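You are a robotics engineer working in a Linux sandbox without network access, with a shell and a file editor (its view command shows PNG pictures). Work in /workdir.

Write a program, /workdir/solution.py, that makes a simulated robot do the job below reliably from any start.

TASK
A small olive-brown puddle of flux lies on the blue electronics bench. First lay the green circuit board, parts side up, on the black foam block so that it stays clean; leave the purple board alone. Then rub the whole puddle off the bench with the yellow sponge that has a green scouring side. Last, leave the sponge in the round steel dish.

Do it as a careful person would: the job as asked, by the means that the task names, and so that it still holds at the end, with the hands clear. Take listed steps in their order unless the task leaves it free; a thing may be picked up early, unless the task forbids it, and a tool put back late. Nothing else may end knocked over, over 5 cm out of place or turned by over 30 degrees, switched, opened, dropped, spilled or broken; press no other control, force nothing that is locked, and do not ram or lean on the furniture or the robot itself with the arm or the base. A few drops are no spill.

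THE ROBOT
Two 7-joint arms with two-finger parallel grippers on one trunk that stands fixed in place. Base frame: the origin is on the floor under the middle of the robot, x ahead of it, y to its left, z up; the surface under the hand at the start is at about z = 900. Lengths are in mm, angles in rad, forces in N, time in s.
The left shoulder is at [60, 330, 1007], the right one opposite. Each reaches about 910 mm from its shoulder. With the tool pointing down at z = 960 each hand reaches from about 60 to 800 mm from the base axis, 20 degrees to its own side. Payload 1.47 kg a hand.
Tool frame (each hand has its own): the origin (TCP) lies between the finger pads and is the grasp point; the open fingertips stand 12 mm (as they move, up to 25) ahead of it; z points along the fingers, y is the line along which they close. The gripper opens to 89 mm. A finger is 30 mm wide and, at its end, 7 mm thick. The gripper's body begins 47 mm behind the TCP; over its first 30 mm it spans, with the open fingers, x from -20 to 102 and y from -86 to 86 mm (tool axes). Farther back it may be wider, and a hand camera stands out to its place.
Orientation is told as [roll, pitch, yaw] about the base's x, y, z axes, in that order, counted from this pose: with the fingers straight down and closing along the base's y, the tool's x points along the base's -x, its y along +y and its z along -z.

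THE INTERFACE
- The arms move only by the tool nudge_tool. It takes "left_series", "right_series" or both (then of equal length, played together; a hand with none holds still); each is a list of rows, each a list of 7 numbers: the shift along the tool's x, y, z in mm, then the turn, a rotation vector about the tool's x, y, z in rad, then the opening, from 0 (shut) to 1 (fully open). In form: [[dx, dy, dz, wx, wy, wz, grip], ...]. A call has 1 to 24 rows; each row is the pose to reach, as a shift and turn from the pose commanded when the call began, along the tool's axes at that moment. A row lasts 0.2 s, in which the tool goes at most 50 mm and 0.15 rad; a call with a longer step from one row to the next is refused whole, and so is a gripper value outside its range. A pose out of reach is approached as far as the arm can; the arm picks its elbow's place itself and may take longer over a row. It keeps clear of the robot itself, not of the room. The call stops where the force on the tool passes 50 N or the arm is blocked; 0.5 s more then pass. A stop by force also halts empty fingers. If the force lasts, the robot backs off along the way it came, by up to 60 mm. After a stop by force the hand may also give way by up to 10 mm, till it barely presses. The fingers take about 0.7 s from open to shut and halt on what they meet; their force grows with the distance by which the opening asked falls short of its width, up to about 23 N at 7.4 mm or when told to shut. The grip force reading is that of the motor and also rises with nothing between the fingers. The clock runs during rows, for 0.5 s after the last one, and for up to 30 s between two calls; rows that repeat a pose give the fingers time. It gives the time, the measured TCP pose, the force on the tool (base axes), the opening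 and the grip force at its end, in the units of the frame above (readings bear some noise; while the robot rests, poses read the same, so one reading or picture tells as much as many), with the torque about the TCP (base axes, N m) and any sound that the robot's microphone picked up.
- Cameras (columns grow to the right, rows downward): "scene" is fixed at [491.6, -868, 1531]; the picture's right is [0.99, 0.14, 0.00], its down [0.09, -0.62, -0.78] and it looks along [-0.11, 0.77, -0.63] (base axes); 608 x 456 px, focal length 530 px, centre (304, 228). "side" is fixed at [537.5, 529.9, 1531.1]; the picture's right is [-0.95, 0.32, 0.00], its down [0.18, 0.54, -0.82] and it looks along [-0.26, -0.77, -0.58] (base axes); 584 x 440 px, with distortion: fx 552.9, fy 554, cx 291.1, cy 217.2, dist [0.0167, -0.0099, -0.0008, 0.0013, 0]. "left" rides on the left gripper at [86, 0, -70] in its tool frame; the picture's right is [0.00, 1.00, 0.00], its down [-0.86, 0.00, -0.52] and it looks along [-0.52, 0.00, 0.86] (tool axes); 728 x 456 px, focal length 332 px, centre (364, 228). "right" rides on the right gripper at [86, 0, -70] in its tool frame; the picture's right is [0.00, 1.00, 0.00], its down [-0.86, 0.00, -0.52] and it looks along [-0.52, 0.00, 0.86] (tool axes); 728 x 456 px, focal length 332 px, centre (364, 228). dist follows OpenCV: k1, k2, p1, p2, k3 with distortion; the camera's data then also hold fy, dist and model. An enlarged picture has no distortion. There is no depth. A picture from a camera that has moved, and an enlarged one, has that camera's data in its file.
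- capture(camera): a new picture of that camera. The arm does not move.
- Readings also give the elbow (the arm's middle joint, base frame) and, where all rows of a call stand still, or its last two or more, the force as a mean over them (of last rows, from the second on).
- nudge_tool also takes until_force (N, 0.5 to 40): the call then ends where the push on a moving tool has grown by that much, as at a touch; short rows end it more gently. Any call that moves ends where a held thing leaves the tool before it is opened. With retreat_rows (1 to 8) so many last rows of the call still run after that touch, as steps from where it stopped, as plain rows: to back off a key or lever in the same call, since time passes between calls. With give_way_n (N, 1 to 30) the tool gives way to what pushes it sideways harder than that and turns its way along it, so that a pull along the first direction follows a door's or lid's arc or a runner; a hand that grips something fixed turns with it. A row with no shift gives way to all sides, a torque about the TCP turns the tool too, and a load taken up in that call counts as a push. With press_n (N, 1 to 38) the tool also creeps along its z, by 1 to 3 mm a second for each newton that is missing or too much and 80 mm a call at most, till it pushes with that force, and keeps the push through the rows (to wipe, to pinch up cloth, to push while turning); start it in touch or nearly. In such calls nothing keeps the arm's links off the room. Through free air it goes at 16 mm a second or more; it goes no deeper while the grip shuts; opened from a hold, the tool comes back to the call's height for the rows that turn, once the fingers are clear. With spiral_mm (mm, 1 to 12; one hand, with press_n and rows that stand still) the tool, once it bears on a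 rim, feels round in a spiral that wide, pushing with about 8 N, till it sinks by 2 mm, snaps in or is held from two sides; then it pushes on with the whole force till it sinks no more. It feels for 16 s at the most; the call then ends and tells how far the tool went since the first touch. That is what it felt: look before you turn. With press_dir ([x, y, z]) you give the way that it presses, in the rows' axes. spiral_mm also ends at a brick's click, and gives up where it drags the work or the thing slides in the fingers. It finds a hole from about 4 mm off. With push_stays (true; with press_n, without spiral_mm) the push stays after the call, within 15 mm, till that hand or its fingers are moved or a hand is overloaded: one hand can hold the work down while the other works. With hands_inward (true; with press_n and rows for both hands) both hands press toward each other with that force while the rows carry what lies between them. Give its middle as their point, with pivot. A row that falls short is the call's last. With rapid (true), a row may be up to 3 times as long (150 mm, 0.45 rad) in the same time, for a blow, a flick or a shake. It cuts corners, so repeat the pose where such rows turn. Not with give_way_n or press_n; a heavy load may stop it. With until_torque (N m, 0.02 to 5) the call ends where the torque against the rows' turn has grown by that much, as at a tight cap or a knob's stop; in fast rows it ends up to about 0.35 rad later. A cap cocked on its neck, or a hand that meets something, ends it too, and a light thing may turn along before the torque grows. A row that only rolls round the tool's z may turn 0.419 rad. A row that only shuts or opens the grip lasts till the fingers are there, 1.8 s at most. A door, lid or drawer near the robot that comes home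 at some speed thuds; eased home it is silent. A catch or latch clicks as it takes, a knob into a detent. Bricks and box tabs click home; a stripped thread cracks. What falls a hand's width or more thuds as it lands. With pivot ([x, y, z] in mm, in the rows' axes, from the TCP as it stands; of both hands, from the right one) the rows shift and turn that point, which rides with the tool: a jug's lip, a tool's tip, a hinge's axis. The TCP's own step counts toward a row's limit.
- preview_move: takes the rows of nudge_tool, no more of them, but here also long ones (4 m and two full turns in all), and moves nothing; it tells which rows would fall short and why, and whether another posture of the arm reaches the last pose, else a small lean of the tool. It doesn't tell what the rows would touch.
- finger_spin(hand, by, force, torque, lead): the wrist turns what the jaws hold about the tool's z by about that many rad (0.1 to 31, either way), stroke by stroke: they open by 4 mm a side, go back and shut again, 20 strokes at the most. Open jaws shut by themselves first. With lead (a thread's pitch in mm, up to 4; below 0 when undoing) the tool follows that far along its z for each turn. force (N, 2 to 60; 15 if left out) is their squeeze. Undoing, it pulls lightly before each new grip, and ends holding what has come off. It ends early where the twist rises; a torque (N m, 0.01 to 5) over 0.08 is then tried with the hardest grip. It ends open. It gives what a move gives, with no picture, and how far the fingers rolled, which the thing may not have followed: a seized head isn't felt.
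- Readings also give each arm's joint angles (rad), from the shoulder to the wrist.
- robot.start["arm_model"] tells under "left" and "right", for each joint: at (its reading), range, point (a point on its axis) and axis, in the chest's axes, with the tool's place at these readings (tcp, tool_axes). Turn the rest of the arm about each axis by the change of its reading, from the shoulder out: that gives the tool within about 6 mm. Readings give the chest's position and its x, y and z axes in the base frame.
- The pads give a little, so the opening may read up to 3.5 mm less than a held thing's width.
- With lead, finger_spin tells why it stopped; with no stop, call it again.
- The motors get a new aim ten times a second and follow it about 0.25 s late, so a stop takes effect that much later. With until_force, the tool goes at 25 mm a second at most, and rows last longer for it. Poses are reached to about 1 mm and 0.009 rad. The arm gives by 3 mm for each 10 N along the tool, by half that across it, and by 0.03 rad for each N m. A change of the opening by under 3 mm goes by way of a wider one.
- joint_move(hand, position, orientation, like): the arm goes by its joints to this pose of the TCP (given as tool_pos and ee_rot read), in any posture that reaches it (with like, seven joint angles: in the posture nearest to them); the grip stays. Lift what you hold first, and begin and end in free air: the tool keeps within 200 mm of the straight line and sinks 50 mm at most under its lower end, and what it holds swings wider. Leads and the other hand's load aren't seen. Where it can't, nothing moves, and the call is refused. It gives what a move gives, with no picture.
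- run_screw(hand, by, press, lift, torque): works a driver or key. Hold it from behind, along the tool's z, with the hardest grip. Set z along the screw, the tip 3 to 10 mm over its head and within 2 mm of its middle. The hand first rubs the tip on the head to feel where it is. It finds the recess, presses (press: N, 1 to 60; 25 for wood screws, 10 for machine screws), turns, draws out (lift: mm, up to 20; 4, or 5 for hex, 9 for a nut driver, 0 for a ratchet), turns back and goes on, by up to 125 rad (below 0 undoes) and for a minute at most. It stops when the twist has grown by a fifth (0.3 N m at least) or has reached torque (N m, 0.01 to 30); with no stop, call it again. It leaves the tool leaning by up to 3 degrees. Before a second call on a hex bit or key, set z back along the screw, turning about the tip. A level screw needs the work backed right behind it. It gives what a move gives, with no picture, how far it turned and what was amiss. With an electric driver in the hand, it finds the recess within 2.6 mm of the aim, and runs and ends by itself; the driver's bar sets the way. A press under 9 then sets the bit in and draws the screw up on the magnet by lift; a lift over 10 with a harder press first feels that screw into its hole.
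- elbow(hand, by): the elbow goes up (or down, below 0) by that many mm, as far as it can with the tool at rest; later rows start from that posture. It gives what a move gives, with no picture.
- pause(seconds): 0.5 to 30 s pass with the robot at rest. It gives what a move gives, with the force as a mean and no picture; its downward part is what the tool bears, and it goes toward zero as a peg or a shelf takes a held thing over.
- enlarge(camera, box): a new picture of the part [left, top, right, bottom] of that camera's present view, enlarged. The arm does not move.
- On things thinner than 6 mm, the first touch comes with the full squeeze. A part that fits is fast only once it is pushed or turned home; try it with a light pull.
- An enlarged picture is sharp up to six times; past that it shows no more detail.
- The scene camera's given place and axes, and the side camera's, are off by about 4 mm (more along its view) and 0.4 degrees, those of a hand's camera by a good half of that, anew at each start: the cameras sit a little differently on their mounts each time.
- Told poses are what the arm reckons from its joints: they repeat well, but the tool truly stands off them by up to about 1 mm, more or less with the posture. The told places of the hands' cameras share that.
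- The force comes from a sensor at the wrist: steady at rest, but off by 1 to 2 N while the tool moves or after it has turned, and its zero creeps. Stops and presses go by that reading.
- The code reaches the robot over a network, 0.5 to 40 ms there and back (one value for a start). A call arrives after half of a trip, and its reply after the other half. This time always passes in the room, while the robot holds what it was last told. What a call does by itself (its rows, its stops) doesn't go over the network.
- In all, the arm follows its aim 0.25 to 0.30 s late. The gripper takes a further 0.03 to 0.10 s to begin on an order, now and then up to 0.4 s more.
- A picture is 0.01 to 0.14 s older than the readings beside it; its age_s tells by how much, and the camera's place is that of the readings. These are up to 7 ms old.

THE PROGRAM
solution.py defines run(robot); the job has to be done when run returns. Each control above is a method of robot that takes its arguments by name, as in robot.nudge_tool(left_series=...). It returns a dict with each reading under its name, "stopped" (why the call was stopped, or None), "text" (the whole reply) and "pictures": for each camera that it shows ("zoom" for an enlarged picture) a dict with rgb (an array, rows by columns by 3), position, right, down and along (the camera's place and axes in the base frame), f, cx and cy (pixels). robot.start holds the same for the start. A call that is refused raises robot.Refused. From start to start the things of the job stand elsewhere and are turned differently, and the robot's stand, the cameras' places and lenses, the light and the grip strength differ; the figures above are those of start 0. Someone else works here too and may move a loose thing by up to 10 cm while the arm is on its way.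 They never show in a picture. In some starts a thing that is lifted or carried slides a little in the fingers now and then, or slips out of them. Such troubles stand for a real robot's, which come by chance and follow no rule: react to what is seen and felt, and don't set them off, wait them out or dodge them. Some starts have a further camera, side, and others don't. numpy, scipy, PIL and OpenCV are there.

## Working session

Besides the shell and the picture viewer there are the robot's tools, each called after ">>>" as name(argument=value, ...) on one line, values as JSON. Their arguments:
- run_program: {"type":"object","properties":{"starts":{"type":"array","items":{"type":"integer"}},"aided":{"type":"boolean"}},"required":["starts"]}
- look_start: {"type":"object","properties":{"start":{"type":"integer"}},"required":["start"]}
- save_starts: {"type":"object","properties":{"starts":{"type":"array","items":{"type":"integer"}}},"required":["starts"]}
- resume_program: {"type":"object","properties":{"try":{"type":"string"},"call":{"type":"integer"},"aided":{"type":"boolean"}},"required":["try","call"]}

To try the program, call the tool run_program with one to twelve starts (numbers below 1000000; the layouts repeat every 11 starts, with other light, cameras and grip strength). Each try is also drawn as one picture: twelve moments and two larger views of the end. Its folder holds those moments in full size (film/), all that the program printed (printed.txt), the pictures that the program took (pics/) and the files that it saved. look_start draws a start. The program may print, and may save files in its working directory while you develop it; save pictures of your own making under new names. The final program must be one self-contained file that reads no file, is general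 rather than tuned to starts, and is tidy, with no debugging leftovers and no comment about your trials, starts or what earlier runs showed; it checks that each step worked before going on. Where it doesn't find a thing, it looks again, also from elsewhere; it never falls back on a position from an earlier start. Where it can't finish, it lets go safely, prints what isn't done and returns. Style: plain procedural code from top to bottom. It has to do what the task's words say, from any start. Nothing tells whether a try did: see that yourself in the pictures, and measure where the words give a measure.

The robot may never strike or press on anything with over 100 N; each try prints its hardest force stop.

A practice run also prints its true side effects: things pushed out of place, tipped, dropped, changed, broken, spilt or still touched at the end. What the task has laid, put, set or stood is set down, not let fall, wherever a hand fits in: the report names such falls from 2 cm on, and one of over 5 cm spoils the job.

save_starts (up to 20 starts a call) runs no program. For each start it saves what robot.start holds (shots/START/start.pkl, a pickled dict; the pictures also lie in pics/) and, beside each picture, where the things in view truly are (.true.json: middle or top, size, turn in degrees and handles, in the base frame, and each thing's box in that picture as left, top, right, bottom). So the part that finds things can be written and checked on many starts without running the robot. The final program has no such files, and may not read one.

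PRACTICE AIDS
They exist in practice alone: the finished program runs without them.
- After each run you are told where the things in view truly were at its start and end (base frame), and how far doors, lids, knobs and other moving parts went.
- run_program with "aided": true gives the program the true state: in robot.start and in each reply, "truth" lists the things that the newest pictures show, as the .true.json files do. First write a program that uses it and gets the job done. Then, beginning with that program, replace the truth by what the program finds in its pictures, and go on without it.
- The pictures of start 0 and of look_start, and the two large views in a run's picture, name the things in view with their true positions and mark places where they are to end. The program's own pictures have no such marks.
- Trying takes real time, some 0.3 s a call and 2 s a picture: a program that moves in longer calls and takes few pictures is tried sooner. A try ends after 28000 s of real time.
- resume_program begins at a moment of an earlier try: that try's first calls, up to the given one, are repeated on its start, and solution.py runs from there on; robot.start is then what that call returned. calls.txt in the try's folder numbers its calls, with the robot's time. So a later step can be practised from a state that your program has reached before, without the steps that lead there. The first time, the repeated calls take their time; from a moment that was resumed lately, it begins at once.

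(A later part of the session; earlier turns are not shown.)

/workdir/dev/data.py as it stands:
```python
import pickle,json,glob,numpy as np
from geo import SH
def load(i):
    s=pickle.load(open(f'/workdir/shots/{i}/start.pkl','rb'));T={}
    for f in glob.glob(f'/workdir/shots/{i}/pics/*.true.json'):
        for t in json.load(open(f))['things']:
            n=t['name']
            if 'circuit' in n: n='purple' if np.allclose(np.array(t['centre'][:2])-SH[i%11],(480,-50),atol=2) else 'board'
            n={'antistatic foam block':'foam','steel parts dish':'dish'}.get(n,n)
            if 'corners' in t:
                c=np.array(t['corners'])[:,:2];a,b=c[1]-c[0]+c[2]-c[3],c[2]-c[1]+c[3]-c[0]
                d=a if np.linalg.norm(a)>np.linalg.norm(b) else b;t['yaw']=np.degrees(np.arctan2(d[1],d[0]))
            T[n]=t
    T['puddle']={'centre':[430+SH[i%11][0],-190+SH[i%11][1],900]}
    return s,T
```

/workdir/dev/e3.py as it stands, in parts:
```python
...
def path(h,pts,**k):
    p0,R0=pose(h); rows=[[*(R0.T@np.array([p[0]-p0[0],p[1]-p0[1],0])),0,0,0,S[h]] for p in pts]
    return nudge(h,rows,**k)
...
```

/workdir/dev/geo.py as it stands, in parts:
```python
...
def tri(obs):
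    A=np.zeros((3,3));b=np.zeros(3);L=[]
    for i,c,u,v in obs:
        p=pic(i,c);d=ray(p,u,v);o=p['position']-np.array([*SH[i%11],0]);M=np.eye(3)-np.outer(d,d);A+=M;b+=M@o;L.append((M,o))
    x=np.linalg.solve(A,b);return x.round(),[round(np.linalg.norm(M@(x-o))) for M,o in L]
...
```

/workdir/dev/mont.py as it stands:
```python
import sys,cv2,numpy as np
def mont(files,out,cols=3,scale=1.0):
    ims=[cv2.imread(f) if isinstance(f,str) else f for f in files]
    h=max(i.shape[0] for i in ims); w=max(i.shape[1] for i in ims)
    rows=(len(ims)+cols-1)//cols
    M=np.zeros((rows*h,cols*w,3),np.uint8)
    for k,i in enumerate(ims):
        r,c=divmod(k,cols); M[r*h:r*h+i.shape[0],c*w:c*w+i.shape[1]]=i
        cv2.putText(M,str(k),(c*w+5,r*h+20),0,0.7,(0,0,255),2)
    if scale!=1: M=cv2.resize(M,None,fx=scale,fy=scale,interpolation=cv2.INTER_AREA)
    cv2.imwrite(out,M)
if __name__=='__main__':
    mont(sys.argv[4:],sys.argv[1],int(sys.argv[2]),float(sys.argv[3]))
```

View /workdir/dev/m.png

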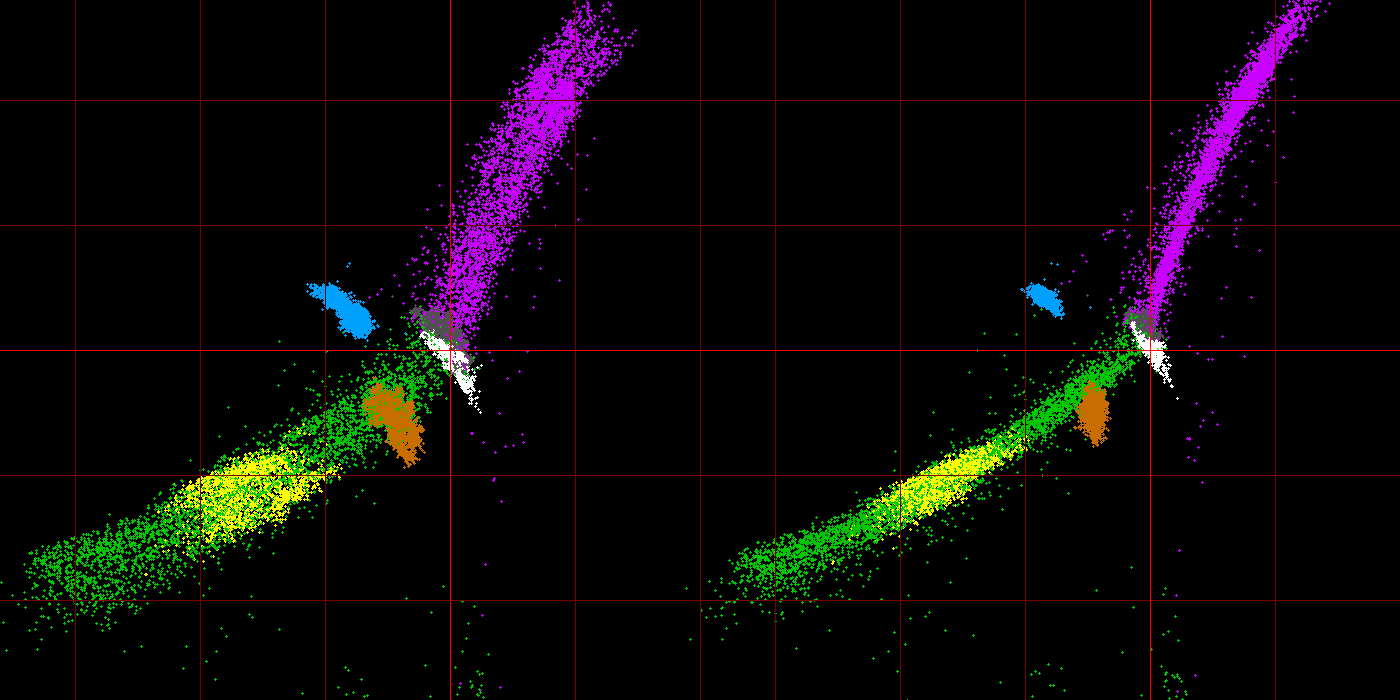

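```bash
cd /workdir; cat > dev/p0_head.py <<'E'
"""Lay the green board on the foam, rub the flux off the bench, leave the sponge in the dish.

The right hand does the work and finds things with its own camera; the left one stands aside.
Lengths are in mm, angles in rad, forces in N, all in the base frame unless said otherwise.
"""
import cv2
import numpy as np
from scipy import ndimage
from scipy.optimize import minimize
from scipy.spatial.transform import Rotation

BENCH_Z = 900.0
BENCH_RGB = np.array([90.0, 140.0, 175.0])   # pictures are balanced to give the bench this colour

# Length, width, thickness and corner radius; for the dish, those of its rim.
SHAPES = {"board": (90, 60, 1.6, 0.5), "foam": (88, 58, 22, 2),
          "sponge": (90, 60, 32, 9), "dish": (146, 146, 0, 73)}
RIM_HEIGHT = 42.0

FULL_OPENING = 89.0
TOOL_DOWN = np.diag([-1.0, 1.0, -1.0])
SHOULDER = {"left": np.array([60.0, 330.0]), "right": np.array([60.0, -330.0])}
E
cat > dev/p2_vision.py <<'E'


# ---------------------------------------------------------------- pictures

def tip_reach(opening):
    """How far the fingertips stand ahead of the TCP at this opening."""
    return float(np.interp(opening, [0, 49, 59, 67, 76, 89], [24.3, 23.1, 21.4, 19.6, 16.8, 12]))


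def project(view, points):
    rel = np.asarray(points, float) - view["position"]
    depth = np.maximum(rel @ view["along"], 5.0)
    return np.stack([view["cx"] + view["f"] * (rel @ view["right"]) / depth,
                     view["cy"] + view["f"] * (rel @ view["down"]) / depth], -1)


def back_project(view, u, v, height=0.0):
    """Where the rays of these pixels meet the level plane at this height over the bench."""
    ray = (view["along"] + np.multiply.outer((u - view["cx"]) / view["f"], view["right"])
           + np.multiply.outer((v - view["cy"]) / view["f"], view["down"]))
    depth = (BENCH_Z + height - view["position"][2]) / np.minimum(ray[..., 2], -0.05)
    return view["position"][:2] + ray[..., :2] * depth[..., None]


def grow(mask, pixels):
    disc = cv2.getStructuringElement(cv2.MORPH_ELLIPSE, (2 * pixels + 1, 2 * pixels + 1))
    return cv2.dilate(mask.astype(np.uint8), disc) > 0


def shrink(mask, pixels):
    return ~grow(~mask, pixels)


def hull_mask(view, pixels):
    mask = np.zeros(view["rgb"].shape[:2], np.uint8)
    if len(pixels):
        cv2.fillConvexPoly(mask, cv2.convexHull(np.round(pixels).astype(np.int32)), 1)
    return mask > 0


def blobs(view, mask, least_area):
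    """The connected parts of a mask that cover at least this area of bench, largest first."""
    labels, count = ndimage.label(mask)
    areas = np.bincount(labels.ravel(), view["area"].ravel(), count + 1)[1:]
    return [labels == i + 1 for i in np.argsort(-areas) if areas[i] >= least_area]


def finger_mask(view, position, axes, opening):
    """The part of a hand camera's picture that its own fingers hide."""
    mask = np.zeros(view["rgb"].shape[:2], bool)
    tip = tip_reach(opening) + 2
    for side in (-1, 1):
        for profile in ([(0, tip), (8, tip), (17, tip - 22), (22, tip - 60), (0, tip - 60)],
                        [(0, tip - 50), (22, tip - 50), (40, -75), (-8, -75)]):
            corners = np.array([(x, side * (opening / 2 + y), z) for x in (-17, 17) for y, z in profile])
            mask |= hull_mask(view, project(view, position + corners @ axes.T))
    return grow(mask, 8)


def read_picture(picture, hand_state=None):
    """A picture with masks of its colours, judged against the bench's own blue."""
    view = dict(picture)
    rgb = cv2.GaussianBlur(picture["rgb"].astype(np.float32), (0, 0), 1.0)
    red, green, blue = rgb.transpose(2, 0, 1)
    bluish = (blue > 1.25 * red) & (green > 1.15 * red) & (blue > green) & (blue < 1.5 * green) & (green > 50)
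    if bluish.sum() > 500:
        rgb = rgb * BENCH_RGB / np.median(rgb[bluish], axis=0)
    red, green, blue = (rgb + 8).transpose(2, 0, 1)
    r, b, light = np.log(red / green), np.log(blue / green), green / (BENCH_RGB[1] + 8)

    rows, columns = np.indices(r.shape)
    view["xy"] = back_project(view, columns, rows)
    down, across = np.gradient(view["xy"], axis=(0, 1))
    view["area"] = np.abs(down[..., 0] * across[..., 1] - down[..., 1] * across[..., 0])
    view["warmth"] = r - b
    view["fingers"] = finger_mask(view, *hand_state) if hand_state else np.zeros(r.shape, bool)
    grey = (np.abs(r) < 0.2) & (np.abs(b) < 0.25) & (b - r < 0.33)
    colours = {"bench": (r < -0.2) & (r > -0.9) & (b > 0.02) & (b < 0.45) & (b - r >= 0.33),
               "green": (b < -0.06) & (r < 0.35 * b) & ((r < -0.38) | (green - red > 30)),
               "yellow": (b < -0.4) & (r >= 0.35 * b) & (r < 0.35),
               "olive": (b < -0.05) & (b > -0.55) & (r > -0.38) & (r < -0.08),
               "purple": (b > 0.4) & (r > 0.03),
               "black": grey & (light < 0.6),
               "steel": grey & (light > 0.4)}
    for name, mask in colours.items():
        view[name] = mask & ~view["fingers"]
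    return view


def body_points(name, place):
    """Corner points and axes of a thing at [x, y, height of its lowest point, yaw, two tilts]."""
    length, width, thickness, radius = SHAPES[name]
    angles = (np.arange(24) + 0.5) * np.pi / 12
    unit = np.stack([np.cos(angles), np.sin(angles)], 1)
    ring = np.sign(unit) * [length / 2 - radius, width / 2 - radius] + unit * radius
    points = np.vstack([np.insert(ring, 2, z, axis=1) for z in (-thickness / 2, thickness / 2)])
    axes = cv2.Rodrigues(np.array([*place[4:], 0.0]))[0] @ cv2.Rodrigues(np.array([0, 0, place[3]]))[0]
    points = points @ axes.T
    return points + [place[0], place[1], BENCH_Z + place[2] - points[:, 2].min()], axes


def outline(view, name, place):
    pixels = project(view, body_points(name, place)[0])
    return pixels[cv2.convexHull(pixels.astype(np.float32), returnPoints=False)[:, 0]]


def fit_outline(view, name, row_sums, place, free):
    """Vary the free entries of a place till the thing's outline encloses the most evidence."""
    unit = np.array([1, 1, 1, 0.02, 0.03, 0.03])[free]

    def varied(change):
        result = np.array(place, float)
        result[free] += change * unit
        return result

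    def loss(change):
        corners = outline(view, name, varied(change))
        edges = np.roll(corners, -1, axis=0) - corners
        samples = corners[:, None] + edges[:, None] * np.linspace(0.02, 0.98, 25)[:, None]
        sums = ndimage.map_coordinates(row_sums, [samples[..., 1] + 1, samples[..., 0] + 0.5],
                                       order=1, mode="nearest")
        return -sums.mean(axis=1) @ edges[:, 1]

    change = np.zeros(len(free))
    for size in (12, 4):
        simplex = change + size * np.vstack([np.zeros(len(free)), np.eye(len(free))])
        best = minimize(loss, change, method="Nelder-Mead",
                        options={"initial_simplex": simplex, "xatol": 0.2, "fatol": 2, "maxfev": 400})
        change = best.x
    return varied(change), -best.fun


def own_pixels(view, name):
    """Masks of the pixels that have a thing's colour, and of those that tell nothing about it."""
    if name == "board":
        return view["green"], view["fingers"] | grow(view["yellow"] | view["black"], 1) & ~view["green"]
    if name == "sponge":
        return view["green"] | view["yellow"], view["fingers"]
    hidden = view["fingers"].copy()
    for blob in blobs(view, grow(view["green"] | view["yellow"], 2), 1000):
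        if (blob & view["green"]).sum() > 0.05 * blob.sum():
            hidden |= hull_mask(view, np.argwhere(blob)[:, ::-1])
    if name == "foam":
        return view["black"] & ~hidden, hidden
    return view["steel"] & ~hidden, hidden | view["black"] & ~view["steel"]


def first_guesses(view, name, own):
    """Rough places for a thing, one or two for each blob of its colour and about its size."""
    length, width, thickness, _ = SHAPES[name]
    foot = RIM_HEIGHT if name == "dish" else 0.0
    solid = shrink(grow(own, 2), 2)
    if name in ("foam", "dish"):
        solid = grow(shrink(solid, 5), 5)
    for blob in blobs(view, solid, 0.2 * length * width):
        rows, columns = np.nonzero(blob)
        points = back_project(view, columns, rows, foot + thickness / 2)
        centre, sides, degrees = cv2.minAreaRect(points.astype(np.float32))
        if max(sides) < 2.2 * length and np.linalg.norm(centre - SHOULDER["right"]) < 800:
            for quarter in (0,) if name == "dish" else (0, 90):
                yield [*centre, foot, np.radians(degrees + quarter), 0, 0]


def judge(view, name, place, own, hidden):
    """How well the picture shows this thing at this place (1 at best), and the share of it in sight."""
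    corners = outline(view, name, place)
    inside = hull_mask(view, corners)
    whole = cv2.contourArea(corners.astype(np.float32))
    around = grow(inside, 3 + int(min(np.sqrt(whole) / 15, 20))) & ~grow(inside, 2) & ~hidden
    if (inside & ~hidden).sum() < 100 or around.sum() < 30:
        return 0.0, 0.0
    in_sight = inside & ~(view["fingers"] if name == "board" else hidden)
    looks_right = {"board": 0.3 < view["green"][in_sight].mean() < 0.9 and view["black"][in_sight].mean() > 0.02,
                   "sponge": view["green"][in_sight].mean() > 0.02 and view["black"][in_sight].mean() < 0.02,
                   "foam": view["bench"][around].mean() > 0.5,
                   "dish": view["bench"][around].mean() > 0.35}[name]
    return looks_right * (own[inside & ~hidden].mean() - own[around].mean()), in_sight.sum() / whole


def locate(view, name, hint=None, least_seen=0.6):
    """The place of a thing in one picture, or None. A hint is tried beside the first guesses."""
    own, hidden = own_pixels(view, name)
    evidence = np.where(own, 1.0, np.where(view["fingers"], 0.0, np.where(hidden, -0.1, -1.0)))
    row_sums = np.cumsum(np.pad(cv2.GaussianBlur(evidence, (0, 0), 1.0), 1), axis=1)
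    best, best_score = None, 0.72
    for guess in [*first_guesses(view, name, own), *([] if hint is None else [hint])]:
        place, gain = fit_outline(view, name, row_sums, guess, [0, 1] if name == "dish" else [0, 1, 3])
        score, seen = judge(view, name, place, own, hidden)
        DBG.append((name, np.round(place, 2), round(score, 2), round(seen, 2)))
        if score > best_score and seen >= least_seen:
            best, best_score = place, score
    return best


def find_puddle(view):
    """Bench points of the largest olive blob that has bare bench all round it, or None."""
    for blob in blobs(view, grow(shrink(view["olive"], 2), 2), 300):
        around = grow(blob, 7) & ~grow(blob, 3)
        cut_off = blob[[0, -1]].any() or blob[:, [0, -1]].any() or view["fingers"][around].any()
        if not cut_off and view["bench"][around].mean() > 0.8:
            return view["xy"][blob]
    return None
DBG=[]
E
cat > dev/tv.py <<'E'
import sys,time;sys.path.insert(0,'/workdir/dev')
exec(open('/workdir/dev/p0_head.py').read()+open('/workdir/dev/p2_vision.py').read())
from data import load
cams=sys.argv[1].split(',');E={};t0=time.time()
for i in range(int(sys.argv[2]),int(sys.argv[3])):
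    s,T=load(i)
    for c in cams:
        hs=(np.array(s[c+'_tool_pos']),Rotation.from_euler('xyz',s[c+'_ee_rot']).as_matrix()@TOOL_DOWN,s[c+'_grip_width']) if c in('left','right') else None
        v=read_picture(s['pictures'][c],hs)
        for n in ('board','foam','sponge','dish','puddle'):
            if n not in T: continue
            t=T[n]
            if 'DBG' in globals(): DBG.clear()
            if n=='puddle':
                p=find_puddle(v);p=None if p is None else [*(p.max(0)+p.min(0))/2,0,0];uv=project(v,t['centre']);vis=float(40<uv[0]<690 and 30<uv[1]<270)
            else:
                p=locate(v,n);o=outline(v,n,[*t['centre'][:2],42*(n=='dish'),np.radians(t['yaw']),0,0]);vis=(hull_mask(v,o)&~v['fingers']).sum()/cv2.contourArea(o.astype(np.float32))
            if p is None:
                if vis>0.8: print('MISS',i,c,n,round(vis,2),[d[2:] for d in globals().get('DBG',[]) if np.linalg.norm(d[1][:2]-t['centre'][:2])<30])
                continue
            e=[p[0]-t['centre'][0],p[1]-t['centre'][1],0 if n in('dish','puddle') else (np.degrees(p[3])-t['yaw']+90)%180-90]
            if np.hypot(*e[:2])>(9 if hs else 18) or abs(e[2])>5 or (n in('board','sponge') and np.any(np.array(p)[[2,4,5]])): print('BAD',i,c,n,np.round(e,1),round(vis,2),np.round(p,2))
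            else: E.setdefault(n,[]).append(e)
for n in E: print(n,len(E[n]),np.mean(E[n],0).round(1),np.std(E[n],0).round(1),np.abs(E[n]).max(0).round(1))
print(time.time()-t0)
E
export OMP_NUM_THREADS=1; python3 dev/tv.py left,right 0 20 > /tmp/a & python3 dev/tv.py left,right 20 40 >/tmp/b; wait; cat /tmp/a /tmp/b | sed 's/np.float64//g'; cd dev; python3 -c "
from geo import *
print('shelf corner',tri([(1,'scene',553,105),(8,'scene',424,342),(9,'scene',403,324)]))"
```

```text
MISS 9 left dish 0.91 [((0.68), (0.87))]
MISS 12 left dish 0.98 []
board 32 [ 0.3 -0.8  0.1] [1.7 2.7 0.5] [4.7 6.9 1.7]
foam 24 [ 0.1 -0.6 -0.7] [1.8 1.7 0.7] [4.5 4.6 3. ]
dish 11 [-3.1  0.6  0. ] [2.4 1.2 0. ] [7.5 2.4 0. ]
puddle 38 [ 1.3 -0.6  0. ] [2.1 2.3 0. ] [6.5 6.2 0. ]
sponge 17 [-0.3 -0.8 -0.1] [2.  2.1 0.5] [4.  4.9 1.2]
19.082974910736084
MISS 20 left dish 1.01 [((0.72), (0.97))]
BAD 20 right sponge [ 2.  -4.  15.6] 0.57 [ 2.9099e+02 -4.0598e+02  0.0000e+00  3.4000e-01  0.0000e+00  0.0000e+00]
MISS 23 left dish 1.02 []
BAD 25 left sponge [ 2.  -9.2 -3.5] 1.03 [ 463.98 -401.21    0.      1.63    0.      0.  ]
MISS 31 left dish 0.83 [((0.69), (0.81))]
MISS 31 left puddle 1.0 []
BAD 31 right dish [-7.4 -5.4  0. ] 0.7 [ 589.63 -113.43   42.      0.84    0.      0.  ]
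MISS 34 left dish 0.93 []
board 33 [ 0.8 -0.8  0.1] [2.1 2.5 0.6] [4.6 5.5 2.2]
foam 25 [ 0.8 -0.5 -0.7] [2.  1.5 1.2] [4.1 4.5 4. ]
puddle 36 [ 1.1 -0.3  0. ] [2.2 2.  0. ] [6.3 6.  0. ]
dish 18 [-2.3 -0.4  0. ] [2.8 1.6 0. ] [6.6 4.2 0. ]
sponge 18 [-0.2 -0.2 -0.1] [2.7 2.5 0.7] [6.5 6.2 1.9]
21.077189445495605
shelf corner (array([ 749., -399., 1503.]), [4, 4, 0])
```

```bash
cd /workdir; cat > dev/vis.py <<'E'
import sys,time;sys.path.insert(0,'/workdir/dev')
exec(open('/workdir/dev/p0_head.py').read()+open('/workdir/dev/p2_vision.py').read())
from data import load
from mont import mont
def hs(s,c): return (np.array(s[c+'_tool_pos']),Rotation.from_euler('xyz',s[c+'_ee_rot']).as_matrix()@TOOL_DOWN,s[c+'_grip_width']) if c in('left','right') else None
def paint(v):
    I=np.zeros(v['rgb'].shape,np.uint8)
    for n,c in dict(bench=(120,70,0),olive=(0,90,160),green=(0,200,0),yellow=(0,255,255),purple=(255,0,200),black=(90,90,90),steel=(255,255,255)).items(): I[v[n]]=c
    I[v['fingers']]=np.clip(v['rgb'][v['fingers']][:,::-1]*0.7+[0,0,70],0,255)
    return I
if __name__=='__main__':
    o=[]
    for a in sys.argv[1:]:
        i,c=a.split(':');s,T=load(int(i));v=read_picture(s['pictures'][c],hs(s,c));o+=[v['rgb'][...,::-1].copy(),paint(v)]
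    mont(o,'/workdir/dev/m.png',4,0.62)
E
python3 dev/vis.py 12:left 20:left 31:left 34:left 31:right 20:right
```

```text
(no output)
```

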